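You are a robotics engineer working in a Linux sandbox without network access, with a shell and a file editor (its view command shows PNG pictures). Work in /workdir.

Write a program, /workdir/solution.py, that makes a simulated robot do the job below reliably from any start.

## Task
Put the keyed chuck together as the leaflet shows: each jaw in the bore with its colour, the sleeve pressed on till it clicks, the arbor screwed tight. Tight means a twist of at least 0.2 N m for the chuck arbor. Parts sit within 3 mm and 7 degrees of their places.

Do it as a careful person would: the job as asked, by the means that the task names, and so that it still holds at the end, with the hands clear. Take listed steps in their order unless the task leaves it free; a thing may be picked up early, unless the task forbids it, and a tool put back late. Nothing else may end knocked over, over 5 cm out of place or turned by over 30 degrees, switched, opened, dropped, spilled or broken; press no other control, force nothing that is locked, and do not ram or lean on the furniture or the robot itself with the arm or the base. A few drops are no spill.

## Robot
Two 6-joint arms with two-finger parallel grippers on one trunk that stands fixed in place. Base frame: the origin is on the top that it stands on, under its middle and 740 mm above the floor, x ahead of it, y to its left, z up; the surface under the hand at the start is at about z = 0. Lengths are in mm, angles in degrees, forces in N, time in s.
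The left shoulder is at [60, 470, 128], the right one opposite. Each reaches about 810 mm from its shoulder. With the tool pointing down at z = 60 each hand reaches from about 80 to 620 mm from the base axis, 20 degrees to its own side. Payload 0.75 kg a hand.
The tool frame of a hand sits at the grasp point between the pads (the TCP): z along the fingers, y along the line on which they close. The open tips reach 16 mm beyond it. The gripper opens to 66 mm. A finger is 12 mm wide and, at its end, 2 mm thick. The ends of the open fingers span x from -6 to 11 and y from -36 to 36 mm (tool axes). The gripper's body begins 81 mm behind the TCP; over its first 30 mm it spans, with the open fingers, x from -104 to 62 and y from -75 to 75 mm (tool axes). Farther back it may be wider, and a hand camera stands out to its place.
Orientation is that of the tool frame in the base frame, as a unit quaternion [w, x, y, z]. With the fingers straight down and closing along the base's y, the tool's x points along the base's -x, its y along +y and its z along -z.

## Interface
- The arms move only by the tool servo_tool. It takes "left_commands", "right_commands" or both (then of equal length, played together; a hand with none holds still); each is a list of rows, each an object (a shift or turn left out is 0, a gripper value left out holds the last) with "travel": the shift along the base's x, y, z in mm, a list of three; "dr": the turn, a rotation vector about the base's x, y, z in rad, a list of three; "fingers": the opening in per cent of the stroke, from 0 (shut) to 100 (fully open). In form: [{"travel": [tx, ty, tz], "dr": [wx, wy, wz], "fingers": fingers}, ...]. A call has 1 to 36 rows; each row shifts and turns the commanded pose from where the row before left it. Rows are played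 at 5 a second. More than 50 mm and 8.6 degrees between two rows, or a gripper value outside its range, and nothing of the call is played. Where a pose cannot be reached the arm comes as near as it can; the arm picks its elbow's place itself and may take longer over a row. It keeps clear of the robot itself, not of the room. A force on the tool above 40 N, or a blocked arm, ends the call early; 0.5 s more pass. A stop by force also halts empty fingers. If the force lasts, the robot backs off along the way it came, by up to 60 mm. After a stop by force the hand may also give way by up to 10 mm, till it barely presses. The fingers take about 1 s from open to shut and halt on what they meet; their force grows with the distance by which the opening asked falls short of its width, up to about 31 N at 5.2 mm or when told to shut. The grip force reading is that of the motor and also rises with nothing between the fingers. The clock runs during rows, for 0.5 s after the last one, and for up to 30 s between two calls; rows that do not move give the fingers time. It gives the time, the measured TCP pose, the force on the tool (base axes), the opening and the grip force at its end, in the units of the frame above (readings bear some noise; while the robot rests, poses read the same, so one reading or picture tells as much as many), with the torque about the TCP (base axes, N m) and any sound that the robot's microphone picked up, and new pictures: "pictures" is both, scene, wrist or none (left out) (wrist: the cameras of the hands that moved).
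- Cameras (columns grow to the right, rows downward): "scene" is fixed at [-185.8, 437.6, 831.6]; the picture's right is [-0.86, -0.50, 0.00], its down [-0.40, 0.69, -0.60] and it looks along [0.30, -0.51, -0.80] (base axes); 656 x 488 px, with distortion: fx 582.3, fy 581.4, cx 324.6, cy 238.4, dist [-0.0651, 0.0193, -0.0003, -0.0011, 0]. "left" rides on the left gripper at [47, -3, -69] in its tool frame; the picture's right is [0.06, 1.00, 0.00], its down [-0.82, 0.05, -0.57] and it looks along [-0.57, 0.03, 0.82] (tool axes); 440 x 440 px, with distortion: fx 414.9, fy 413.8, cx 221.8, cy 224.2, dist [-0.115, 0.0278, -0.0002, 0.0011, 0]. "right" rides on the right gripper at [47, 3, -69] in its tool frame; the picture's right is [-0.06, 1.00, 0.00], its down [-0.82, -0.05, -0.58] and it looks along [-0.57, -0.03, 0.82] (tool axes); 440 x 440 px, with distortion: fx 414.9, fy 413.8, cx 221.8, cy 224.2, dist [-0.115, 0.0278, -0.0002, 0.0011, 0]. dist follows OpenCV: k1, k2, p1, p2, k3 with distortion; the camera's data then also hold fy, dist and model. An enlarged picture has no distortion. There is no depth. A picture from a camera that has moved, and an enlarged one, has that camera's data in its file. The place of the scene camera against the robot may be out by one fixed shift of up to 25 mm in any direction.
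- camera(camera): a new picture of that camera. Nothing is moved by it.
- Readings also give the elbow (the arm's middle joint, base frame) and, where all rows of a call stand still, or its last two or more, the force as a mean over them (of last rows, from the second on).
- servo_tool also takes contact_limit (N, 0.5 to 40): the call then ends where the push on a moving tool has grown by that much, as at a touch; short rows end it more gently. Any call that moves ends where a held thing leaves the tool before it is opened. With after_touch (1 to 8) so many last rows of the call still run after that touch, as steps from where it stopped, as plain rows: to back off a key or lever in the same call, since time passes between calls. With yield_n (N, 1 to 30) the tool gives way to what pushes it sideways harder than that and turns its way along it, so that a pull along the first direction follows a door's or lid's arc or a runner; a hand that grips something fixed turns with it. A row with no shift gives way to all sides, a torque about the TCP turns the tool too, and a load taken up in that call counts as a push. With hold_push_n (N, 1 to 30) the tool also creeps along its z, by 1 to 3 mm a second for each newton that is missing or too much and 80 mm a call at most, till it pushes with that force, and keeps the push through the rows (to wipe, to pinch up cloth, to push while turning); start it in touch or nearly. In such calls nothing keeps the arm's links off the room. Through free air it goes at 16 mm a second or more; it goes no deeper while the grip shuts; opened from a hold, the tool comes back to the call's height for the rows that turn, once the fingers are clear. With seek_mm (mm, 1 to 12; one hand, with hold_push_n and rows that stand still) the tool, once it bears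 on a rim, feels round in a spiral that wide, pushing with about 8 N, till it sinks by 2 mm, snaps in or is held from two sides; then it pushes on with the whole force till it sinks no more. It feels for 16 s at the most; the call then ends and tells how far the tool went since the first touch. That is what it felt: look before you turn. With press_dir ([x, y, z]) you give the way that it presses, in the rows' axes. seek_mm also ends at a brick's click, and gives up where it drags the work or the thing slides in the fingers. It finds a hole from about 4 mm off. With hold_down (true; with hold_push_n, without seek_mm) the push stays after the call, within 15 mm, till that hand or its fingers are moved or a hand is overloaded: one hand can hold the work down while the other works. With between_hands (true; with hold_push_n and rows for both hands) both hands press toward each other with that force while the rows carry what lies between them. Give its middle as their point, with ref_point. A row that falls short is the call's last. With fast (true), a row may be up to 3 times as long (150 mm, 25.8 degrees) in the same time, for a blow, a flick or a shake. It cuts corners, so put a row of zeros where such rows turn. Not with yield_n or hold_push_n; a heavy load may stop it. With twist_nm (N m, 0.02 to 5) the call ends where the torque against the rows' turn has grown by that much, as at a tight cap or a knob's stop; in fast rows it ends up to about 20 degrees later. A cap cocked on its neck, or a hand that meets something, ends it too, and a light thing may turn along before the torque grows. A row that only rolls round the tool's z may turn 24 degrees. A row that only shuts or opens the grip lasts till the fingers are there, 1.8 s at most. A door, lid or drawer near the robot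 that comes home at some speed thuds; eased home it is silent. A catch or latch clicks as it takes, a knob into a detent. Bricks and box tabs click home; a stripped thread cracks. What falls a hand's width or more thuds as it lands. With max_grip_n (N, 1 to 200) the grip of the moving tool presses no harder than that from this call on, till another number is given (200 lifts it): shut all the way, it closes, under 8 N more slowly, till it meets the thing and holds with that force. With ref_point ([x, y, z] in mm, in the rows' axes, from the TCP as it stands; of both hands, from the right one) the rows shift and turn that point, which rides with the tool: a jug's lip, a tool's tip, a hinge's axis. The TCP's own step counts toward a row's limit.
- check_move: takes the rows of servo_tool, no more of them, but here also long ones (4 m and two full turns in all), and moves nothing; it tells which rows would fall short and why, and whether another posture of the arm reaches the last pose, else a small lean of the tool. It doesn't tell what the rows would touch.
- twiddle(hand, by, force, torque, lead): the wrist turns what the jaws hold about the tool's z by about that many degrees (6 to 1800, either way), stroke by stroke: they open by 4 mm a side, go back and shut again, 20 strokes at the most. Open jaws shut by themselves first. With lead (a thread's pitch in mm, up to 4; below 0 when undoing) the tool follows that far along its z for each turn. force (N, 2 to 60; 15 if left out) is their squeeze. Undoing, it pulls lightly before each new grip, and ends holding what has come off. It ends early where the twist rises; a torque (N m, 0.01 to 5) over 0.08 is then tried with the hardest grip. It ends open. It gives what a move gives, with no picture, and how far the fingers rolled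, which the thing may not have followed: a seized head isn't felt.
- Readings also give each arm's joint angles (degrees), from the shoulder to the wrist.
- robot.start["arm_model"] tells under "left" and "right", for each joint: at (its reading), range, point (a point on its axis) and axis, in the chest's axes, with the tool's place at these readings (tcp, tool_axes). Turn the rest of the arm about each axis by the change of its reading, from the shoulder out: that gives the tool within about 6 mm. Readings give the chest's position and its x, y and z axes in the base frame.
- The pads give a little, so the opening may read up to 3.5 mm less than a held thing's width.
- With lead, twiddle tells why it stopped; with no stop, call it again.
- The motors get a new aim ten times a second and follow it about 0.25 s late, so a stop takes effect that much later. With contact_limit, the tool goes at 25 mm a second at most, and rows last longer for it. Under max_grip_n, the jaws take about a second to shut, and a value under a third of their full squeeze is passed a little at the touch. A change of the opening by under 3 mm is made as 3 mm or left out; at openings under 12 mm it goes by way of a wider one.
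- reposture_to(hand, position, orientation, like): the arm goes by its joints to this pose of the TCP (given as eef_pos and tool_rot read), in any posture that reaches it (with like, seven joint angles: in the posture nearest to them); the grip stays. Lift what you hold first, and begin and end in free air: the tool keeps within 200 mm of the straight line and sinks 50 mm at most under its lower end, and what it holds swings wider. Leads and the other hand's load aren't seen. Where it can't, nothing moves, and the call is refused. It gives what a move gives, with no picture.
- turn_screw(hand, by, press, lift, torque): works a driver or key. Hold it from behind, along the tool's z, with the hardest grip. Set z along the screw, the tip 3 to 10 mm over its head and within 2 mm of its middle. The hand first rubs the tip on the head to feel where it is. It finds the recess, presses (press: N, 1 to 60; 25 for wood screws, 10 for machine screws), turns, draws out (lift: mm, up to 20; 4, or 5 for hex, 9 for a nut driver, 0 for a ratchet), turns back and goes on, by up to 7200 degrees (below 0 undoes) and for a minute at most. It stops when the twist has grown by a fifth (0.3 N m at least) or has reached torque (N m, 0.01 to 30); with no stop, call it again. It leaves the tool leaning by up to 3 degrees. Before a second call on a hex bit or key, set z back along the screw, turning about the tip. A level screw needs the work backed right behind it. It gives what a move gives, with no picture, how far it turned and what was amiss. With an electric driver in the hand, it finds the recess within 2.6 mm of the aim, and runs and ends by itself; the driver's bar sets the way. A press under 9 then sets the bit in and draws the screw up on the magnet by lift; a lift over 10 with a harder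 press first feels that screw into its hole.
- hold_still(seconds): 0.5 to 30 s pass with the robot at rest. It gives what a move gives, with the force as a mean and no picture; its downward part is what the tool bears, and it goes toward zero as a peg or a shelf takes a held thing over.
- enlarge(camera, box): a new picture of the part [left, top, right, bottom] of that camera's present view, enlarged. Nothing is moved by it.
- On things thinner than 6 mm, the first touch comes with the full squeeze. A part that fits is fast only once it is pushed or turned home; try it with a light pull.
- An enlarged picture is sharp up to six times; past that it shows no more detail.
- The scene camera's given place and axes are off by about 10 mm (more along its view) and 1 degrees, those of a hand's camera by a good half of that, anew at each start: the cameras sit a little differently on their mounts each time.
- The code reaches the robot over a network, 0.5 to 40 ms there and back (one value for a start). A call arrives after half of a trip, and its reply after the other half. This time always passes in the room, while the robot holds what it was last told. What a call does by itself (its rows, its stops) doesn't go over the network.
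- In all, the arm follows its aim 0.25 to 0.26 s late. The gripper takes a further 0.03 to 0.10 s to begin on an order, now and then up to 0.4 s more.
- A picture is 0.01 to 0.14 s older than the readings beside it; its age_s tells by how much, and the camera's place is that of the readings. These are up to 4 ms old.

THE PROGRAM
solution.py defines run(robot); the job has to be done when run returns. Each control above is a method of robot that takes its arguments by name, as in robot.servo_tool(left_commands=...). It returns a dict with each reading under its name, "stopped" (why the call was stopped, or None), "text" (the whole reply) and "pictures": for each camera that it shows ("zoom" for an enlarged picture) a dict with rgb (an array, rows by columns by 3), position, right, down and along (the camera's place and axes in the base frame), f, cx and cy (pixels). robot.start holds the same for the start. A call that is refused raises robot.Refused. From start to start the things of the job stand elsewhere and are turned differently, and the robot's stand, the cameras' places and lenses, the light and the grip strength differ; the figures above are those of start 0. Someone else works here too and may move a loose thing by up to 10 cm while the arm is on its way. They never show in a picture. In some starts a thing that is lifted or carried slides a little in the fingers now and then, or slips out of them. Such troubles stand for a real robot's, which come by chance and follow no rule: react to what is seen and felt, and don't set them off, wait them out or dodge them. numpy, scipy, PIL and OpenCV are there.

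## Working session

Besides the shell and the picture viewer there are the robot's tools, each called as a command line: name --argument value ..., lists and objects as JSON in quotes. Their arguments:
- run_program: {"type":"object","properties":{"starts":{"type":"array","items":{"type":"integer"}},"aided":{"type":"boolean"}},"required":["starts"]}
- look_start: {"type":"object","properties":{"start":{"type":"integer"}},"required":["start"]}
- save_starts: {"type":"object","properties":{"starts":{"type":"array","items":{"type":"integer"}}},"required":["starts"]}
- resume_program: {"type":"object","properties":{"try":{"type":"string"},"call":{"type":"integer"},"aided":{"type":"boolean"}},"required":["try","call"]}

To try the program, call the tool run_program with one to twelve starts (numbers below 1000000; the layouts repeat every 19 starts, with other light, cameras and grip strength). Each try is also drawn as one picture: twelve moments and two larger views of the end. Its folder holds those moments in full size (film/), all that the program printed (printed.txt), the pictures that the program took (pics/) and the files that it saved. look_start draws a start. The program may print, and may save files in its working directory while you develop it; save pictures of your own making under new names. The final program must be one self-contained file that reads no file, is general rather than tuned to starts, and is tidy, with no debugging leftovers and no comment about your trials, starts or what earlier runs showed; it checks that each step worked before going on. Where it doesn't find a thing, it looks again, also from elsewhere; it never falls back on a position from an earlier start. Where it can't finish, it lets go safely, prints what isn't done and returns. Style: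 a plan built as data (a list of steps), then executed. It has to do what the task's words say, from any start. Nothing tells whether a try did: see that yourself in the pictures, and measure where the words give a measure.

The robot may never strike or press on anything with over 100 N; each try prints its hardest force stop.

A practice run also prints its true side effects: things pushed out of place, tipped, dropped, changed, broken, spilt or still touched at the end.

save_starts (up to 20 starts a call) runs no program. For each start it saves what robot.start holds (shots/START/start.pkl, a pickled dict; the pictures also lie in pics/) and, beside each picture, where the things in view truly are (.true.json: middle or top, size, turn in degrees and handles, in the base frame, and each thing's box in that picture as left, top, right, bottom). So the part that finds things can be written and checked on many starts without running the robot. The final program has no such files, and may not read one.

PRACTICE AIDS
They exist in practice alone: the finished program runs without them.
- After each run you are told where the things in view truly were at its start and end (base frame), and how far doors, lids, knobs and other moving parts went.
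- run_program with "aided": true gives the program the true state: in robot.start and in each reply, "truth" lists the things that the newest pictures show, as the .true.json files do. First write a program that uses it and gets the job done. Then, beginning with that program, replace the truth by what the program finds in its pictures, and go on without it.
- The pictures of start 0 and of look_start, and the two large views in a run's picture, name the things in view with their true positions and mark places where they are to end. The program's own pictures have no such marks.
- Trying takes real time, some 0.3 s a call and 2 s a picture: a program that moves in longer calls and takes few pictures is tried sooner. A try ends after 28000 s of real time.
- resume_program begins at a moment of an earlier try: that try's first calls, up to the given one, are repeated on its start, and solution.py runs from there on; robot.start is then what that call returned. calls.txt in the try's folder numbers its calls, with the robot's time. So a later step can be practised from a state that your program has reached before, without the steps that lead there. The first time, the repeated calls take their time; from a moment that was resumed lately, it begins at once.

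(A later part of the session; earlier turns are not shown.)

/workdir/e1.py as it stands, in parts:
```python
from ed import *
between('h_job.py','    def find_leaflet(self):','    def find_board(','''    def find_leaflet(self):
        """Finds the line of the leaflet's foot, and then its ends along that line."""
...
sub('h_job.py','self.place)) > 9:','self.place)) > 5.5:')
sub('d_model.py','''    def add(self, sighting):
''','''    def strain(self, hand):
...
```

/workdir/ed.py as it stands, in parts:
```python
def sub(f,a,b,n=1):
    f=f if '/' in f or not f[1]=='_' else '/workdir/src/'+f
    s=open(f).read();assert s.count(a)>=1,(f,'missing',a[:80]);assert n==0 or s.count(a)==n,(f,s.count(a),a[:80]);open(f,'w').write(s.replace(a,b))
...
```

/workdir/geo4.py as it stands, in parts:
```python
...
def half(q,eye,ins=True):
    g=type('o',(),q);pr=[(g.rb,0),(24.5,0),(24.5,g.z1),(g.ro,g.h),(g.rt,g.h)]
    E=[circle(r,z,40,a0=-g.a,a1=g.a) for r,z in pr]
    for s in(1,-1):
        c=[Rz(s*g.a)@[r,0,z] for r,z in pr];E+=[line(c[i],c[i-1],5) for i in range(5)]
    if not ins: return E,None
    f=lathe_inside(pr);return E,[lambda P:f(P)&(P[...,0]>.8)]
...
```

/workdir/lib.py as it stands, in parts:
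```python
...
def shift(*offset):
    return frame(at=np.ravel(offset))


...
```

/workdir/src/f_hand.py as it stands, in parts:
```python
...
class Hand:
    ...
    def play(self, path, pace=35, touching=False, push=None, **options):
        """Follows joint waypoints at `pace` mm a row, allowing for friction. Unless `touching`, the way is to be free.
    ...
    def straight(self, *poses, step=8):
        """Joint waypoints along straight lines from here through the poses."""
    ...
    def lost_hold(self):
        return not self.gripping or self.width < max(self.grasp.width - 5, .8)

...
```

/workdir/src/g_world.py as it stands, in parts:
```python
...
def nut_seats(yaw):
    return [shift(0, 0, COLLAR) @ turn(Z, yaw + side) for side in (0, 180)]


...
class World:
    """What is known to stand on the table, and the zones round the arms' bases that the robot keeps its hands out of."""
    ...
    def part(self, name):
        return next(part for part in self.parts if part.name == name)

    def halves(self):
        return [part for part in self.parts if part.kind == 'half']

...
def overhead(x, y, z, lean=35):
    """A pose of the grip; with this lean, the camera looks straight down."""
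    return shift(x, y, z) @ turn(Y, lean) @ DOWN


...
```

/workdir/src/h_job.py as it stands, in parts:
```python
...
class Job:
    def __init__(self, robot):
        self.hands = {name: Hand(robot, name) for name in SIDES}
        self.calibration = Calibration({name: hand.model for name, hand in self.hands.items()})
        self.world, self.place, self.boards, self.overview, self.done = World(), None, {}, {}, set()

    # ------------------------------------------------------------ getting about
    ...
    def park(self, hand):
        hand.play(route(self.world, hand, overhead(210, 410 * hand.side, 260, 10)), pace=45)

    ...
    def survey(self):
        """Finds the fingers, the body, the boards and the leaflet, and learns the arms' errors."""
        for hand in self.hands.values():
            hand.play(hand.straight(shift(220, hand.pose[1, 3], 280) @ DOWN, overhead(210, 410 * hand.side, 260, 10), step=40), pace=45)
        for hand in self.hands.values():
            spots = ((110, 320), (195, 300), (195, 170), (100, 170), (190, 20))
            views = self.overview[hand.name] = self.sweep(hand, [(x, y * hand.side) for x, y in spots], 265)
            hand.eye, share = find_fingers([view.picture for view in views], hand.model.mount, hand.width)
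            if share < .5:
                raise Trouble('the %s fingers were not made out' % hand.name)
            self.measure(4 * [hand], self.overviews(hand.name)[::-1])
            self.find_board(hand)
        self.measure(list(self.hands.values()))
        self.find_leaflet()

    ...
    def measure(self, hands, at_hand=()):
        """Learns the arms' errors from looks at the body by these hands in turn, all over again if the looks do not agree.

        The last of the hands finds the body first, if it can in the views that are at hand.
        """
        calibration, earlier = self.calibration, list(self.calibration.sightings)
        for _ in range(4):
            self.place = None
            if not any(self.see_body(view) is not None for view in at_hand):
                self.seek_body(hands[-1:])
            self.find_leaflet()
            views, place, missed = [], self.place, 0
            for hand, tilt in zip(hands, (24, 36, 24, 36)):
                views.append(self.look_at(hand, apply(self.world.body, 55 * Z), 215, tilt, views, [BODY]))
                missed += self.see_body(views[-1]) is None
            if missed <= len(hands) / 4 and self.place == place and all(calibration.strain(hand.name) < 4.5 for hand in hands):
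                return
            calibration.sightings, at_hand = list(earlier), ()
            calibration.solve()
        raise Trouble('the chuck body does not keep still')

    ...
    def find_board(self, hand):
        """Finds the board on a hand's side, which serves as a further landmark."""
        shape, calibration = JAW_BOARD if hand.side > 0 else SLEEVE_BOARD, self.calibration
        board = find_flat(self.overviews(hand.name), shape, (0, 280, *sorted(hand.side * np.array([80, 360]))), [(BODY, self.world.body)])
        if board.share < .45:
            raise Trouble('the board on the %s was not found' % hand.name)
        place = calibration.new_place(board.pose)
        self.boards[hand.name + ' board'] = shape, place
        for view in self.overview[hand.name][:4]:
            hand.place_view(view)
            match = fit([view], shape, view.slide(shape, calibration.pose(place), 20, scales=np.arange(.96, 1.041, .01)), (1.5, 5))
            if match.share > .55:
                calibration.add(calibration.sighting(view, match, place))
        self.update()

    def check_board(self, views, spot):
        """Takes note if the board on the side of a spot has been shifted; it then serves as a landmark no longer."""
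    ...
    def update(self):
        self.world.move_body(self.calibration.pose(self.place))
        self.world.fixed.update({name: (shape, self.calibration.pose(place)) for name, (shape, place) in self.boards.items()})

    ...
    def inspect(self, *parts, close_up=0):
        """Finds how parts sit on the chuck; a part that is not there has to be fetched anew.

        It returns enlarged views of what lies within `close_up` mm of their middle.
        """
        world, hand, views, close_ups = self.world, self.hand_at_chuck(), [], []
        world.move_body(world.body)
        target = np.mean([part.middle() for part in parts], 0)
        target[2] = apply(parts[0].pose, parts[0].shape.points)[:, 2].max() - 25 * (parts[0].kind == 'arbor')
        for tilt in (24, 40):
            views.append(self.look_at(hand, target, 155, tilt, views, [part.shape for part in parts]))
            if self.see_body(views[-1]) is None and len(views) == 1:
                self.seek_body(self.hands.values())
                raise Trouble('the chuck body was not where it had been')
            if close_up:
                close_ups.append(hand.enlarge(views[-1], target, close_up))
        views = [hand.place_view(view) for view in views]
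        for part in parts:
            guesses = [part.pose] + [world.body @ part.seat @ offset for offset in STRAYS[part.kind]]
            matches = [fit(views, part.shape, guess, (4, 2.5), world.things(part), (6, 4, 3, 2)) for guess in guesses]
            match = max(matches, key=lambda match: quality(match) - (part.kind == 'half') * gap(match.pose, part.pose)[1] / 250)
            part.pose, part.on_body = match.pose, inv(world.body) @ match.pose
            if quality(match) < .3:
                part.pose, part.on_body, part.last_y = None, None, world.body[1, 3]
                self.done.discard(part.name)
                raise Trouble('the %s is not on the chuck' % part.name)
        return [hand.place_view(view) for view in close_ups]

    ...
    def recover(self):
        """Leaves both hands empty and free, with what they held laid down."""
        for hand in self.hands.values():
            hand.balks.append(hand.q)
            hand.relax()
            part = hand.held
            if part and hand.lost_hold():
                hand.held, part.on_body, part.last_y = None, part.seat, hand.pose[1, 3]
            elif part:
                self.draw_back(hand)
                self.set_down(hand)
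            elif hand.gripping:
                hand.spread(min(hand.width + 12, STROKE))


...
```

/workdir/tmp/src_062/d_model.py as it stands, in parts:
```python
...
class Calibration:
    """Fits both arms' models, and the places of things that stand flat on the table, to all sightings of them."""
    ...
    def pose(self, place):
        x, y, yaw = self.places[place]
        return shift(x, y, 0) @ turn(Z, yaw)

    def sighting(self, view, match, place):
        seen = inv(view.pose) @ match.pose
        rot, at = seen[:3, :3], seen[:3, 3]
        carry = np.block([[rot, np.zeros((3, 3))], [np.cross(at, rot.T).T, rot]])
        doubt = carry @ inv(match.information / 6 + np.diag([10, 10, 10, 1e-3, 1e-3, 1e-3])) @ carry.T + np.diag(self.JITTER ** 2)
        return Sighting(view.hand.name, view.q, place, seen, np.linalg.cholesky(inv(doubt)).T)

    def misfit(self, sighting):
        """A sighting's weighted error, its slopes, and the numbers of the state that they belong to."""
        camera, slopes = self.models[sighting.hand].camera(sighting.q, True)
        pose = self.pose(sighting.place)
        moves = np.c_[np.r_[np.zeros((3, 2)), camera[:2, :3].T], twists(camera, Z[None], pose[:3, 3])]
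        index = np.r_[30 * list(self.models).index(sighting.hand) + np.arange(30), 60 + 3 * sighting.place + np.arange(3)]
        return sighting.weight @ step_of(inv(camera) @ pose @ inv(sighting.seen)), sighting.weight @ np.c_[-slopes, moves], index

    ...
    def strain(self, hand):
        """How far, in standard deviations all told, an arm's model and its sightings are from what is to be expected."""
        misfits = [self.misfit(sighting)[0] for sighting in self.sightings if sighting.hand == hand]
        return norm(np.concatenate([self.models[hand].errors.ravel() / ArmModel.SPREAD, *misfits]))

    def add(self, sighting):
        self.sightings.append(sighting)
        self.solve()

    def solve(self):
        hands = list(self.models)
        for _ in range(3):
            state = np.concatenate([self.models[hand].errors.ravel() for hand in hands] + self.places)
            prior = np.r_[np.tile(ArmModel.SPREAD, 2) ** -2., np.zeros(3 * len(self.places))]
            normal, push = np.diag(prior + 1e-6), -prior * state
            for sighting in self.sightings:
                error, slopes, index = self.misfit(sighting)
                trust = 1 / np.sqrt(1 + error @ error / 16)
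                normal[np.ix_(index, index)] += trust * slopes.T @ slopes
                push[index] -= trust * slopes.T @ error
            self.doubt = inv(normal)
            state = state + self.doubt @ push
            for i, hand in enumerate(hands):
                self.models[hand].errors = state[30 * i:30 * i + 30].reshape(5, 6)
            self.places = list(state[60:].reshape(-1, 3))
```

```bash
cd /workdir && cat src/g_world.py
```

```text
# ---------------------------------------------------------------- the parts, their grasps and their ways into the chuck

Grasp = collections.namedtuple('Grasp', 'pose site width cost final')


def grasps_at(sites, width, depths, final=True, extra=0, best=8, aside=2.5, step=7.5):
    """Grasps about sites whose y is the line of closing, at all pitches, with the site at several spots on the pads.

    At a pitch of 35, the camera looks down the site's z. Only a `final` grasp will do for fitting the part.
    """
    return [Grasp(site @ turn(Y, pitch) @ DOWN @ shift(-x, 0, -depth), site[:3, 3], width,
                  extra + final * min(abs(pitch - best) / 30, 2) ** 2 + abs(x) / 4 + (depth - depths[0]) / 2, final)
            for site in sites for pitch in np.arange(180, -180, -step) for depth in depths for x in sorted({0, -aside, aside})]


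def jaw_grasps():
    grasps = grasps_at([shift(0, 0, 48)], 9, (10, 13.5)) + grasps_at([shift(0, 0, 46)], 9, (14.5,), extra=5, aside=3.5)
    slants = [angle(grasp.pose[:3, :3] @ (-.51, 0, .86), -Z) for grasp in grasps]
    grasps = [grasp._replace(cost=grasp.cost + 3 * ramp(slant, 22, 4) + 2 * (slant > 48)) for grasp, slant in zip(grasps, slants)]
    askew = [shift(0, 0, z) @ turn(X, skew) for z in (14, 30, 46) for skew in (-20, 0, 20)]
    return grasps + grasps_at(askew, 10, (14,), False, 4, aside=3.5, step=15)


def overhang(grip):
    """How far the fingers stand out beyond the end faces of a nut half, with the grip at this pose in the half's frame."""
    pads = np.vstack([finger_corners(48, depth, side)[::2] for depth in (0, 5, 10) for side in (1, -1)])
    return -apply(grip, pads)[:, 0].min()


def half_grasps():
    def wall(roll):
        return [turn(Z, at) @ shift(22.7, 0, 6.5) @ turn(Y, 7 + roll) @ turn(Z, flip) for at in range(-75, 76, 15) for flip in (-90, 90)]

    across = [shift(3, 0, 6) @ turn(Z, flip) for flip in (0, 180)]
    askew = [shift(1.2, 0, 6) @ turn(Z, flip + skew) for flip in (0, 180) for skew in (-6, 6)]
    faces = [turn(Z, at) @ shift(22.7, 0, 5) @ turn(X, flip) for at in (-76, 76) for flip in (-90, 90)]
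    final = grasps_at(across, 49, (12, 13.5), aside=2) + grasps_at(askew, 49, (12.5,), extra=3)
    return ([grasp._replace(cost=grasp.cost + 3 * ramp(overhang(grasp.pose), 3.5, 9)) for grasp in final] + grasps_at(faces, 10, (12, 14), False, 3)
            + grasps_at(wall(0), 3.8, (13,), False, 1.5, step=10) + grasps_at(wall(-15) + wall(15), 4.2, (13,), False, 5, step=12))


def arbor_grasps():
    faces = [shift(9.5, 0, 22) @ turn(Y, 90) @ turn(Z, flip) for flip in (-90, 90)]
    shank = [grasp for grasp in grasps_at([shift(0, 0, 42), shift(0, 0, 48)], 12, (11, 13.5), False, 2, aside=0, step=12)
             if ARBOR.distance(apply(grasp.pose, hand_points(20)[0])).min() > 3]
    return grasps_at([shift(0, 0, 22)], 26, (8, 11, 13.5), best=35) + shank + grasps_at(faces, 16, (13.5,), False, 3, step=180)


class Part:
    """A loose part. `seats` are its places in the body's frame; `way` gives its offsets from a seat, far to near.

    It is aimed to within `play`, pushed in with `push`, and may stop `short` of the way's end.
    """

    def __init__(self, name, kind, shape, grasps, seats, way, play, push, short=2, force=200, side='left'):
        self.name, self.kind, self.shape, self.grasps, self.seats, self.way = name, kind, shape, grasps, seats, way
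        self.play, self.push, self.short, self.force, self.side = play, push, short, force, side
        self.pose, self.seat, self.on_body, self.fast = None, None, None, False
        self.leads, self.last_y = [], 245 * SIDES[side]
        self.spins = np.array([turn(Z, spin) for spin in (range(0, 360, 10) if shape.round else [0])])

    def middle(self):
        return apply(self.pose, self.shape.middle)

    def astray(self):
        """How far the part is from its seat, in mm and degrees."""
        off = inv(self.seat) @ self.on_body
        return norm(apply(off, self.shape.middle) - self.shape.middle), angle(off[:3, 2], Z) if self.shape.round else gap(off, np.eye(4))[1]


def nut_seats(yaw):
    return [shift(0, 0, COLLAR) @ turn(Z, yaw + side) for side in (0, 180)]


def make_parts():
    parts = []
    for colour, azimuth in BORES.items():
        seat = turn(Z, azimuth) @ shift(BORE_RADIUS, 0, COLLAR) @ turn(Y, BORE_LEAN) @ shift(0, 0, -33)
        parts.append(Part(colour + ' jaw', 'jaw', jaw_shape(colour), jaw_grasps(), [seat],
                          [shift(6, 0, 49), shift(.6, 0, 37), shift(0, 0, 16)], 1, 5, short=4))
    for name in ('first nut half', 'second nut half'):
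        parts.append(Part(name, 'half', HALF, half_grasps(), nut_seats(0),
                          [shift(17, 0, 25), shift(14, 0, 2.5), shift(.6, 0, 1.5)], .9, 5, force=12))
    parts.append(Part('sleeve', 'sleeve', SLEEVE, grasps_at([shift(0, 0, 26)], 55, (9,), best=22), [shift(0, 0, FLANGE + .5)],
                      [shift(0, 0, 49), shift(0, 0, 18.5), shift(0, 0, 5)], .7, 12, short=3, side='right'))
    parts.append(Part('back ring', 'ring', RING, grasps_at([shift(0, 0, 2.5)], 32, (13.5, 15), best=15), [shift(0, 0, SHOULDER)],
                      [shift(0, 0, 16), shift(0, 0, 6.5), shift(0, 0, 1.5)], .5, 8, side='right'))
    parts.append(Part('arbor', 'arbor', ARBOR, arbor_grasps(), [shift(0, 0, SPIGOT - 13.7)],
                      [shift(0, 0, 28), shift(0, 0, 16.5), shift(0, 0, 7.5)], .5, 6, side='right'))
    return parts


# How a part that has been let go may lie off its seat.
STRAYS = {
    'jaw': [shift(0, 0, z) for z in range(0, 31, 3)],
    'half': [shift(x, y, 0) @ turn(Z, yaw) for x, y, yaw in lattice((-1, 2, 5, 8), (-3, 0, 3), (-12, 0, 12))],
    'sleeve': [shift(0, 0, z) for z in range(0, 21, 4)],
    'ring': [shift(0, 0, z) for z in (0, 2.5, 5)],
    'arbor': [shift(0, 0, z) for z in range(0, 16, 3)],
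}


def column(profile):
    top = max(z for _, z in profile)
    return Shape([], [], [Lathe([(0, 0), *profile, (0, top)])], (0, 0, top / 2), np.hypot(profile[0][0], top / 2))


ZONE = 113


def base_zones(radius):
    return [(column([(radius, 0), (radius, 82), (60, 100)]), shift(60, 470 * side, 0)) for side in SIDES.values()]


class World:
    """What is known to stand on the table, and the zones round the arms' bases that the robot keeps its hands out of."""

    def __init__(self):
        self.parts, self.body = make_parts(), None
        post, base = column([(52, 0), (52, 42), (36, 42), (36, 120), (12, 330)]), column([(104, 0), (104, 18), (66, 18), (66, 170)])
        self.fixed = {'post': (post, np.eye(4)), 'left base': (base, shift(60, 470, 0)), 'right base': (base, shift(60, -470, 0))}
        self.zones = base_zones(ZONE)

    def part(self, name):
        return next(part for part in self.parts if part.name == name)

    def halves(self):
        return [part for part in self.parts if part.kind == 'half']

    def move_body(self, pose):
        self.body = pose
        for part in self.parts:
            if part.on_body is not None:
                part.pose = pose @ part.on_body

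    def fitted(self, body):
        return [(part.shape, body @ part.on_body) for part in self.parts if part.on_body is not None]

    def things(self, *skip):
        body = [(BODY, self.body)] if self.body is not None and BODY not in skip else []
        fixed = [thing for thing in self.fixed.values() if thing[0] not in skip]
        return [*fixed, *body, *((p.shape, p.pose) for p in self.parts if p.pose is not None and p not in skip)]

    def holders(self, part):
        """The poses in which a part stands in the holes, or on the peg, of the boards."""
        spots = {'jaw': [('left board', (x, 45, 9)) for x in (-55, 0, 55)], 'ring': [('right board', (48, -40, 17))],
                 'arbor': [('right board', (10, 45, 11))]}
        return [self.fixed[board][1] @ shift(spot) for board, spot in spots.get(part.kind, ())]

    def free_spot(self, part, y):
        """A flat place about this y, on the table or on a board, with as much room round it as can be had."""
        spots = lattice(np.arange(130, 291, 10), np.arange(max(y - 180, -380), min(y + 180, 380) + 1, 10), (0, 9))
        ground, air = rings((1, 3), (14, 3), (26, 3), (36, 3), pitch=9), rings((20, 26), (40, 26), (60, 26), (100, 190), pitch=14)
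        flat = np.abs(self.clearance(spots[:, None] + ground, part) - 3).max(1) < 1
        room = self.clearance(spots[:, None] + air, part).min(1)
        return spots[(100 * flat + np.minimum(room, 17) - norm(spots - (205, y, 0), axis=1) / 15).argmax()]

    def clearance(self, points, *skip, far=25, zones=()):
        """Each point's distance from the table and from the things on it, up to `far`."""
        flat = points.reshape(-1, 3)
        clear = np.minimum(flat[:, 2], far)
        for shape, pose in (*self.things(*skip), *zones):
            offset = flat - apply(pose, shape.middle)
            near = np.flatnonzero(np.einsum('ij,ij->i', offset, offset) < (shape.reach + far) ** 2)
            if len(near):
                clear[near] = np.minimum(clear[near], shape.distance(apply(inv(pose), flat[near])))
        return clear.reshape(points.shape[:-1])

    def room(self, poses, points, *skip, zones=()):
        """The least clearance of the points when carried to each of a stack of poses."""
        least = [self.clearance(points @ np.swapaxes(some[:, :3, :3], 1, 2) + some[:, None, :3, 3], *skip, zones=zones).min(1)
                 for some in np.array_split(poses, 1 + len(poses) // 400) if len(some)]
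        return np.concatenate([np.zeros(0), *least])

    def hand_room(self, poses, width, *skip):
        """Clearance of a hand at each pose; its bulk is kept farther off than its fingers."""
        fingers, bulk = (self.room(poses, points, *skip, zones=self.zones) for points in hand_points(round(width)))
        return np.minimum(fingers, bulk - 3)

    def load_room(self, hand, poses, width):
        """Clearance of a hand, together with what it holds, at each pose."""
        room = self.hand_room(poses, width)
        return room if hand.held is None else np.minimum(room, self.room(poses @ hand.hold, hand.held.shape.points))

    def grounded(self, part, pose):
        """The pose, laid flat if it nearly is, and raised or lowered onto what bears the part."""
        for held in self.holders(part):
            if gap(pose, held)[0] < 4 and angle(pose[:3, 2], Z) < 8:
                return shift(0, 0, held[2, 3] - pose[2, 3]) @ frame(align(pose[:3, 2], Z)[:3, :3] @ pose[:3, :3], pose[:3, 3])
        up = Z * np.sign(pose[2, 2])
        if angle(pose[:3, 2], up) < 6:
            middle = apply(pose, part.shape.middle)
            pose = shift(middle) @ align(pose[:3, 2], up) @ shift(-middle) @ pose
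        rises = np.arange(-5, 5.1, .25)
        free = self.room(np.array([shift(0, 0, rise) @ pose for rise in rises]), part.shape.points, part) > -.2
        return shift(0, 0, rises[free.argmax()]) @ pose if free.any() and not free[0] else pose

    def merit(self, part, match):
        """The quality of a match, less for a pose that floats above, or sinks into, whatever could bear it."""
        points = apply(match.pose, part.shape.points)
        clear = self.clearance(points, part)
        if part.kind in ('jaw', 'arbor') and match.pose[2, 2] > .7:
            clear = np.where(part.shape.points[:, 2] < 24, np.maximum(clear, 0), clear)
        return quality(match) * (1 - .5 * ramp(abs(clear.min()), 2.5, 8))


# ---------------------------------------------------------------- planning

NEVER = 1e6
SIDE_Y = 260


def pose_costs(world, hand, poses, widths, *skip, need=.8):
    """What it costs to have the hand at each pose with its fingers at each of the widths.

    `need` is the least room that will do, in mm for the hand and in degrees for the joints.
    """
    q = hand.joints(poses)
    margin = hand.margin(q)
    cost = np.where((margin > need) & (poses[:, 2, 2] < -.3), 6 * ramp(margin, 5, -5) + hand.misgivings(q), NEVER)
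    for width in widths:
        live = np.flatnonzero(cost < NEVER)
        room = world.hand_room(poses[live], width, *skip)
        cost[live] += np.where(room > need, 16 * ramp(room, 4, -4) ** 2 + ramp(room, 12, 0), NEVER)
    return cost / len(widths)


def opening(width):
    return min(width + 13, STROKE)


def upright_frame(part, pose):
    """The same pose of a round part, spun so that its own y lies level."""
    if not part.shape.round or abs(pose[2, 2]) > .9999:
        return pose
    return pose @ turn(Z, heading(pose[2, :2]))


def reach_costs(world, hand, part, pose, grasps, need=.4):
    """For each grasp, the cost of taking or leaving the part lying in this pose, and the best pose of the grip."""
    spun = upright_frame(part, pose) @ part.spins
    grips = (spun[None] @ np.array([grasp.pose for grasp in grasps])[:, None]).reshape(-1, 4, 4)
    widths, cost = np.repeat([grasp.width for grasp in grasps], len(spun)), np.full(len(grips), NEVER)
    for width in {part.grasps[0].width} if part.kind == 'jaw' and pose[2, 2] > .9 else set(widths):
        live = np.flatnonzero((widths == width) & (np.abs(grips[:, 2, 1]) < .75) & (grips[:, 2, 2] < -.5))
        cost[live] = pose_costs(world, hand, grips[live], (opening(width), width), part, need=need)
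        live = live[cost[live] < NEVER / 9]
        cost[live] += pose_costs(world, hand, grips[live] @ shift(0, 0, -30), (opening(width),), part, need=need) / 2
    cost = (cost + 3 * (1 + grips[:, 2, 2]) + 4 * grips[:, 2, 1] ** 2).reshape(len(grasps), -1)
    return cost.min(1), grips.reshape(len(grasps), -1, 4, 4)[np.arange(len(grasps)), cost.argmin(1)]


def free_seats(world, part):
    return [seat for seat in part.seats if not any(other.seat is not None and other is not part and other.kind == part.kind
                                                   and np.allclose(other.seat, seat) for other in world.parts)]


def seat_costs(world, hand, part, grasps, need=.3):
    """For each grasp, the cost of bringing the part into the chuck, with the best seat and spin."""
    options = [(seat, spin) for seat in free_seats(world, part) for spin in part.spins]
    holds = np.array([grasp.pose for grasp in grasps])[:, None]
    cost = np.repeat([0 if grasp.final else NEVER for grasp in grasps], len(options)).astype(float)
    width = next((grasp.width for grasp in grasps if grasp.final), 0)
    twin = world.halves() if part.kind == 'half' else []
    for offset, back, extra in ((part.way[-1], 0, 4), (part.way[-1], 25, 4), (part.way[0], 0, 0)):
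        poses = (np.array([world.body @ seat @ offset @ spin for seat, spin in options])[None] @ holds).reshape(-1, 4, 4)
        live = np.flatnonzero(cost < NEVER / 9)
        cost[live] += pose_costs(world, hand, poses[live] @ shift(0, 0, -back), (width + extra,), part, *twin, need=need) / 2
    cost += 3 * (1 + poses[:, 2, 2]) + np.abs(hand.joints(poses)[:, 5]) / 150
    cost = cost.reshape(len(grasps), -1)
    return cost.min(1), [options[k] for k in cost.argmin(1)]


def choose_nut_seats(world, hands):
    """Turns the split of the nut from its place as little as it takes for the hands to bring both halves."""
    half, options = copy.copy(world.halves()[0]), []
    grasps = [grasp for grasp in half.grasps if grasp.final and grasp.pose[2, 2] < -.75]
    for yaw in (0, 15, -15, 30, -30, 45, -45, 60, -60):
        if options and min(options)[0] < abs(yaw) / 6 + 3:
            break
        cost = abs(yaw) / 6
        for seat in nut_seats(yaw):
            half.seats = [seat]
            cost += min((seat_costs(world, hand, half, grasps)[0] + [grasp.cost for grasp in grasps]).min() + 12 * (name != half.side)
                        for name, hand in hands.items())
        options.append((cost, yaw))
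    for half in world.halves():
        half.seats = nut_seats(min(options)[1])


def resting_places(world, hand, part, y, slant=0, like=()):
    """Poses in which a part can be laid down about this y, the same side up as in the poses `like`.

    With a `slant` (up to 1) they are tipped toward the way the part is held, and it is left to fall flat by itself.
    """
    ups = {'jaw': [X], 'half': [Z, -X], 'sleeve': [Z, X], 'ring': [Z], 'arbor': [X]}[part.kind]
    ups = [unit((1 - slant) * up - slant * hand.hold[2, :3]) if slant else up
           for up in ups if all(angle(up, pose[2, :3]) < 30 for pose in like)]
    spot, taken = world.free_spot(part, y), [other.pose for other in world.parts if other.pose is not None]
    holes = [hole for hole in world.holders(part) if part.kind == 'jaw' and all(gap(hole, other)[0] > 15 for other in taken)]
    poses = sum(ways_to_lie(part.shape, [(up, 0) for up in ups], 30), [])
    return holes + [shift(spot - apply(pose, part.shape.middle) * (1, 1, 0)) @ pose for pose in poses]


def laying_grip(world, hand, wished):
    """The pose of the grip that lays its part down in a wished pose, or else right side up, or else as nearly flat as it can."""
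    choices = [(rest[1, 3], slant, [rest]) for rest in wished for slant in (0, .2)]
    choices += [(SIDE_Y * hand.side, slant, [np.eye(4)]) for slant in (0, .2)]
    choices += [(SIDE_Y * hand.side, slant) for slant in (0, .25, .5, .75, 1)]
    for places in itertools.chain([wished], (resting_places(world, hand, hand.held, *choice) for choice in choices)):
        options = [reach_costs(world, hand, hand.held, rest, [hand.grasp._replace(pose=inv(hand.hold))], -1.4) for rest in places]
        cost, grip = min(((cost[0], grips[0]) for cost, grips in options), key=lambda option: option[0], default=(NEVER, None))
        if cost < NEVER / 9:
            return grip
    raise Trouble('the %s cannot be laid down as it is held' % hand.held.name)


Move = collections.namedtuple('Move', 'cost hand grasp grip rests')


def easiest_move(world, hands, part):
    """The easiest way to take a part, to be laid down again wherever it can go; None if there is no way."""
    for need in (0, -2.5):
        moves = [Move(cost + grasp.cost, hand, grasp, grip, []) for hand in hands
                 for grasp, cost, grip in zip(part.grasps, *reach_costs(world, hand, part, part.pose, part.grasps, need))]
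        move = min(moves, key=lambda move: move.cost)
        if move.cost < NEVER / 9:
            return move
    return None


def best_move(world, hands, part, need=.4):
    """How to take a part next: for the chuck at once or, where that is awkward, to be laid down at `rests` first.

    What no hand can do alone is handed over by way of a place between the arms.
    """
    detour, grasps, moves, able = 7, part.grasps, [], []
    own = np.array([grasp.cost for grasp in grasps])
    fitting = functools.cache(lambda hand: own + seat_costs(world, hand, part, grasps)[0])
    for hand in hands:
        now, grips = reach_costs(world, hand, part, part.pose, grasps, need)
        if now.min() < NEVER / 9:
            now += 3 * (hand.side * part.middle()[1] < 0)
            k = (now + fitting(hand)).argmin()
            moves.append(Move(now[k] + fitting(hand)[k], hand, grasps[k], grips[k], None))
            able.append((hand, now + own, grips))
    for shared, (hand, now, grips) in itertools.product((False, True), able):
        if min(move.cost for move in moves) < (NEVER / 9 if shared else min(now) + min(fitting(hand)) + detour):
            continue
        takers = [hand] + [other for other in hands if shared and other is not hand]
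        places = resting_places(world, hand, part, 0 if shared else SIDE_Y * hand.side)
        reach = np.hstack([[reach_costs(world, taker, part, place, grasps)[0] for place in places] for taker in takers])
        value = (reach + np.concatenate([fitting(taker) for taker in takers])).min(1)
        for _ in range(2):
            value = np.minimum(value, (reach + np.tile(own, len(takers)) + (reach + value[:, None]).min(0)).min(1) + detour)
        total = now + reach[:, :len(grasps)] + value[:, None] + detour
        j, k = np.unravel_index(total.argmin(), total.shape)
        moves.append(Move(total[j, k], hand, grasps[k], grips[k], [places[j]]))
    moves = [move for move in moves if move.cost < NEVER / 9]
    if moves:
        return min(moves, key=lambda move: move.cost)
    return best_move(world, hands, part, -1.2) if need > 0 else easiest_move(world, hands, part)


def allowed_move(plan, world, hands, part):
    """The move that `plan` finds, with the zones round the bases widened or narrowed till the robot agrees to it."""
    world = copy.copy(world)
    for radius in (ZONE, ZONE + 5, ZONE + 10, ZONE + 15, ZONE + 22, ZONE - 7, ZONE - 15):
        world.zones = base_zones(radius)
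        move = plan(world, hands.values(), part)
        if move and move.hand.may_go(move.grip, opening(move.grasp.width + 3)):
            return move
    raise Trouble('no hand can take the %s' % part.name)


def best_orbit(world, hands, centre, depth, widths, skip, sweeps, bias=np.zeros_like):
    """The hand, and its grips from first to last in the frame of `centre`, for turning something about that frame's z.

    `sweeps` lists turns in degrees with what each costs; `bias` gives the cost of beginning at each azimuth.
    """
    azimuths, leans, options = np.arange(0, 360, 5), np.arange(-50, 51, 5), []

    def grip(azimuth, lean):
        return turn(Z, azimuth) @ turn(Y, lean) @ DOWN @ shift(0, 0, -depth)

    poses = centre @ np.array([grip(azimuth, lean) for lean, azimuth in lattice(leans, azimuths)])
    for name, hand in hands.items():
        cost = (pose_costs(world, hand, poses, widths, *skip, need=.2) + 5 * (1 + poses[:, 2, 2])
                + pose_costs(world, hand, poses @ shift(0, 0, -25), widths[:1], *skip, need=.2) / 2).reshape(len(leans), -1)
        cost[np.abs(leans) > 40] += 5
        for sweep, extra in sweeps:
            steps = np.int32(np.sign(sweep)) * np.arange(2 + int(abs(sweep) / 5 - .1))
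            total = np.max([np.roll(cost, -step, 1) for step in steps], 0) + bias(azimuths) + extra + (hand.side * hand.pose[1, 3] > 370)
            i, k = np.unravel_index(total.argmin(), total.shape)
            options.append((total[i, k], name, leans[i], azimuths[k], sweep))
    cost, name, lean, azimuth, sweep = min(options)
    if cost >= NEVER / 9:
        raise Trouble('no hand can turn round the chuck')
    return hands[name], np.array([grip(azimuth + gone, lean) for gone in np.linspace(0, sweep, 2 + int(abs(sweep) / 7.5))])


def overhead(x, y, z, lean=35):
    """A pose of the grip; with this lean, the camera looks straight down."""
    return shift(x, y, z) @ turn(Y, lean) @ DOWN


def route(world, hand, goal, width=None):
    """Joint waypoints to a pose, backed off and lifted at both ends as far as it takes to pass clear of everything."""
    width = max(hand.width, width or 0)

    def room(corners):
        """The clearance along a path, and the degrees gone."""
        path = np.vstack([np.linspace(a, b, 2 + int(np.abs(a - b).max() / 2)) for a, b in zip(corners, corners[1:])])
        poses = np.array([hand.pose_at(q) for q in path])
        allowed = hand.margin(path) > min(-1.5, hand.margin(hand.q) - .2)
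        return np.where(allowed, world.load_room(hand, poses, width), -NEVER), np.r_[0, np.cumsum(np.abs(np.diff(path, axis=0)).max(1))]

    def free(corners, berth=12):
        clear, gone = room(corners)
        first, last = (end - 1 - .3 * abs(end) for end in clear[[0, -1]])
        return clear[-1] > -NEVER and (clear >= np.minimum(berth, np.minimum(first + gone / 2, last + (gone[-1] - gone) / 2))).all()

    def near(pose):
        return np.clip(hand.joints(pose), JOINT_LOW, JOINT_HIGH)

    def backed_off(pose):
        for distance, way in itertools.product((0, 20, 40, 65), (-pose[:3, 2], Z, pose[:3, 0], -pose[:3, 0])):
            corners = [hand.joints(pose), near(shift(distance * way) @ pose)]
            if room(corners)[0][-1] > 20 and free(corners):
                return hand.pose_at(corners[1])
        return pose

    if hand.margin(hand.joints(goal)) < -1.5:
        raise Trouble('a pose is out of reach')
    inner, outer = overhead(180, 180 * hand.side, 270, 20), overhead(200, 360 * hand.side, 260, 15)
    for berth, back, via in itertools.product((12, 6), (False, True), ([], [inner], [outer], [outer, inner], [inner, outer])):
        ends = [backed_off(pose) if back else pose for pose in (hand.pose, goal)]
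        for lift in (0, 15, 30, 50, 75, 105, 140):
            floor = min(pose[2, 3] for pose in ends) + lift
            lifted = [shift(0, 0, max(floor - pose[2, 3], lift / 3)) @ pose for pose in ends if lift]
            corners = [*map(near, ends[:back] + lifted[:1] + via + lifted[1:] + ends[1:1 + back]), hand.joints(goal)]
            if free([hand.q, *corners], berth):
                return corners
    hand.balks.append(hand.joints(goal))
    raise Trouble('no free way for the %s arm' % hand.name)


def viewpoint(world, hand, target, distance, tilt, unlike=(), skip=()):
    """A free pose of the grip that shows the target from about this tilt, and from another side than `unlike`."""
    cameras = np.array([shift(target) @ turn(Z, azimuth) @ turn(Y, lean) @ turn(Z, roll - azimuth - 90) @ DOWN @ shift(0, 0, -distance)
                        for lean in (0, 12, 24, 36, 48) for azimuth in range(0, 360 if lean else 1, 30) for roll in range(0, 360, 30)])
    poses = cameras @ inv(hand.eye)
    q = hand.joints(poses)
    cost = (np.abs(np.degrees(np.arccos(np.clip(-cameras[:, 2, 2], -1, 1))) - tilt) / 8 + np.abs(q - hand.q).max(1) / 45
            + 2 * (1 + poses[:, 2, 2]) + NEVER * (hand.margin(q) < 2) + 2 * ramp(q[:, 2], 70, 40) + hand.misgivings(q))
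    for view in unlike:
        cost += 8 * ramp(norm(cameras[:, :3, 2] - unit(target - view.pose[:3, 3]), axis=1), .6, 0)
    around = target + lattice(*[(-8, 8)] * 2, [4])
    best, options = np.argsort(cost)[:min(np.sum(cost < NEVER), 300)], []
    for k, clear in zip(best, world.hand_room(poses[best], STROKE)):
        if clear > 14 and len(options) < 50:
            hidden = sum(shape.hides(apply(inv(pose), around), apply(inv(pose), cameras[k, :3, 3])).sum()
                         for shape, pose in world.things(*skip))
            options.append((cost[k] + hidden + 2 * ramp(clear, 22, 14), k))
    if not options:
        raise Trouble('no place from which the %s hand can look' % hand.name)
    return poses[min(options)[1]]
```

```bash
cd /workdir && cat ed.py && cat > e2.py <<'EOF'
from ed import *
sub('h_job.py', """        for hand in self.hands.values():
            hand.play(hand.straight(shift(220, hand.pose[1, 3], 280) @ DOWN, overhead(210, 410 * hand.side, 260, 10), step=40), pace=45)
        for hand in self.hands.values():
""", """        self.calibration, self.boards = Calibration({name: hand.model for name, hand in self.hands.items()}), {}
        for hand in self.hands.values():
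            if self.overview:
                self.park(hand)
            else:
                hand.play(hand.straight(shift(220, hand.pose[1, 3], 280) @ DOWN, parking(hand), step=40), pace=45)
        for hand in self.hands.values():
""")
sub('h_job.py', """        self.calibration = Calibration({name: hand.model for name, hand in self.hands.items()})
        self.world, self.place, self.boards, self.overview, self.done = World(), None, {}, {}, set()
""", """        self.world, self.calibration, self.place, self.boards, self.overview, self.done = World(), None, None, {}, {}, set()
""")
sub('h_job.py', "hand.play(route(self.world, hand, overhead(210, 410 * hand.side, 260, 10)), pace=45)", "hand.play(route(self.world, hand, parking(hand)), pace=45)")
sub('g_world.py', """def route(world, hand, goal, width=None):""", """def parking(hand):
    return overhead(210, 410 * hand.side, 260, 10)


def route(world, hand, goal, width=None):""")
sub('h_job.py', """        for _ in range(4):
            self.place = None
""", """        for strain in (4.5, 5.5, 6.5, 8):
            self.place = None
""")
sub('h_job.py', "calibration.strain(hand.name) < 4.5 for", "calibration.strain(hand.name) < strain for")
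sub('h_job.py', """                calibration.add(calibration.sighting(view, match, place))
        self.update()
""", """                calibration.add(calibration.sighting(view, match, place))
        calibration.weed(place)
        self.update()
""")
sub('d_model.py', """    def solve(self):""", """    def weed(self, place):
        \"\"\"Forgets those sightings of a place that disagree with all else.\"\"\"
        self.sightings = [sighting for sighting in self.sightings if sighting.place != place or norm(self.misfit(sighting)[0]) < 3.5]
        self.solve()

    def solve(self):""")
sub('h_job.py', """            if part and hand.lost_hold():
                hand.held, part.on_body, part.last_y = None, part.seat, hand.pose[1, 3]
            elif part:
""", """            if part and hand.lost_hold():
                hand.held, part.on_body, part.last_y = None, part.seat, hand.pose[1, 3]
            if hand.held:
""")
sub('h_job.py', "part.pose, part.on_body, part.last_y = None, None, world.body[1, 3]", "part.pose, part.on_body, part.seat, part.last_y = None, None, None, world.body[1, 3]")
sub('g_world.py', """    for half in world.halves():
        half.seats = nut_seats(min(options)[1])""", """    for half in world.halves():
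        half.seats = nut_seats(min(options)[1])""")
EOF
python e2.py; grep -n "\.seat\b" src/*.py | grep "=" | head -40
```

```text
def sub(f,a,b,n=1):
    f=f if '/' in f or not f[1]=='_' else '/workdir/src/'+f
    s=open(f).read();assert s.count(a)>=1,(f,'missing',a[:80]);assert n==0 or s.count(a)==n,(f,s.count(a),a[:80]);open(f,'w').write(s.replace(a,b))
def between(f,a,b,new):
    f=f if '/' in f or not f[1]=='_' else '/workdir/src/'+f
    s=open(f).read();i=s.index(a);j=s.index(b,i+1) if b else len(s);open(f,'w').write(s[:i]+new+s[j:])
src/g_world.py:60:        self.pose, self.seat, self.on_body, self.fast = None, None, None, False
src/g_world.py:69:        off = inv(self.seat) @ self.on_body
src/g_world.py:256:    return [seat for seat in part.seats if not any(other.seat is not None and other is not part and other.kind == part.kind
src/h_job.py:226:        part.on_body = part.seat = free_seats(self.world, part)[0] if part.seat is None else part.seat
src/h_job.py:280:            part.seat = None
src/h_job.py:310:        part.seat = seat
src/h_job.py:348:                far, near, home = (part.seat @ offset @ spin for offset in part.way)
src/h_job.py:372:            seat, here = self.world.body @ part.seat, (hand.pose @ hand.hold)[:3, 3]
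src/h_job.py:378:        part.seat = None
src/h_job.py:436:            part.on_body = part.seat
src/h_job.py:464:            guesses = [part.pose] + [world.body @ part.seat @ offset for offset in STRAYS[part.kind]]
src/h_job.py:469:                part.pose, part.on_body, part.seat, part.last_y = None, None, None, world.body[1, 3]
src/h_job.py:481:                    part.on_body = part.seat
src/h_job.py:483:            if pressed == 2 or part.kind not in ('jaw', 'ring') or part.astray()[1] > 12 or norm((inv(part.seat) @ part.on_body)[:2, 3]) > 3:
src/h_job.py:509:        top = part.seat @ shift(0, 0, apply(inv(part.seat) @ part.on_body, part.shape.points)[:, 2].max() + 6)
src/h_job.py:534:        apart, ring = (halves[0].on_body - halves[1].on_body)[:3, 3], halves[0].seat.copy()
src/h_job.py:537:            ring = ring @ turn(Z, np.mean([heading((inv(half.seat) @ half.on_body)[:3, 0]) for half in halves]))
src/h_job.py:558:                half.on_body = half.seat = min(half.seats, key=lambda seat: gap(seat, half.on_body)[1])
src/h_job.py:601:        sleeve.on_body = sleeve.seat
src/h_job.py:620:            turns, height = turns - max(gone, .05), max(height - PITCH * gone, arbor.seat[2, 3])
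src/h_job.py:650:            thread = max(arbor.on_body[2, 3] - arbor.seat[2, 3], 0)
src/h_job.py:665:                hand.held, part.on_body, part.last_y = None, part.seat, hand.pose[1, 3]
```

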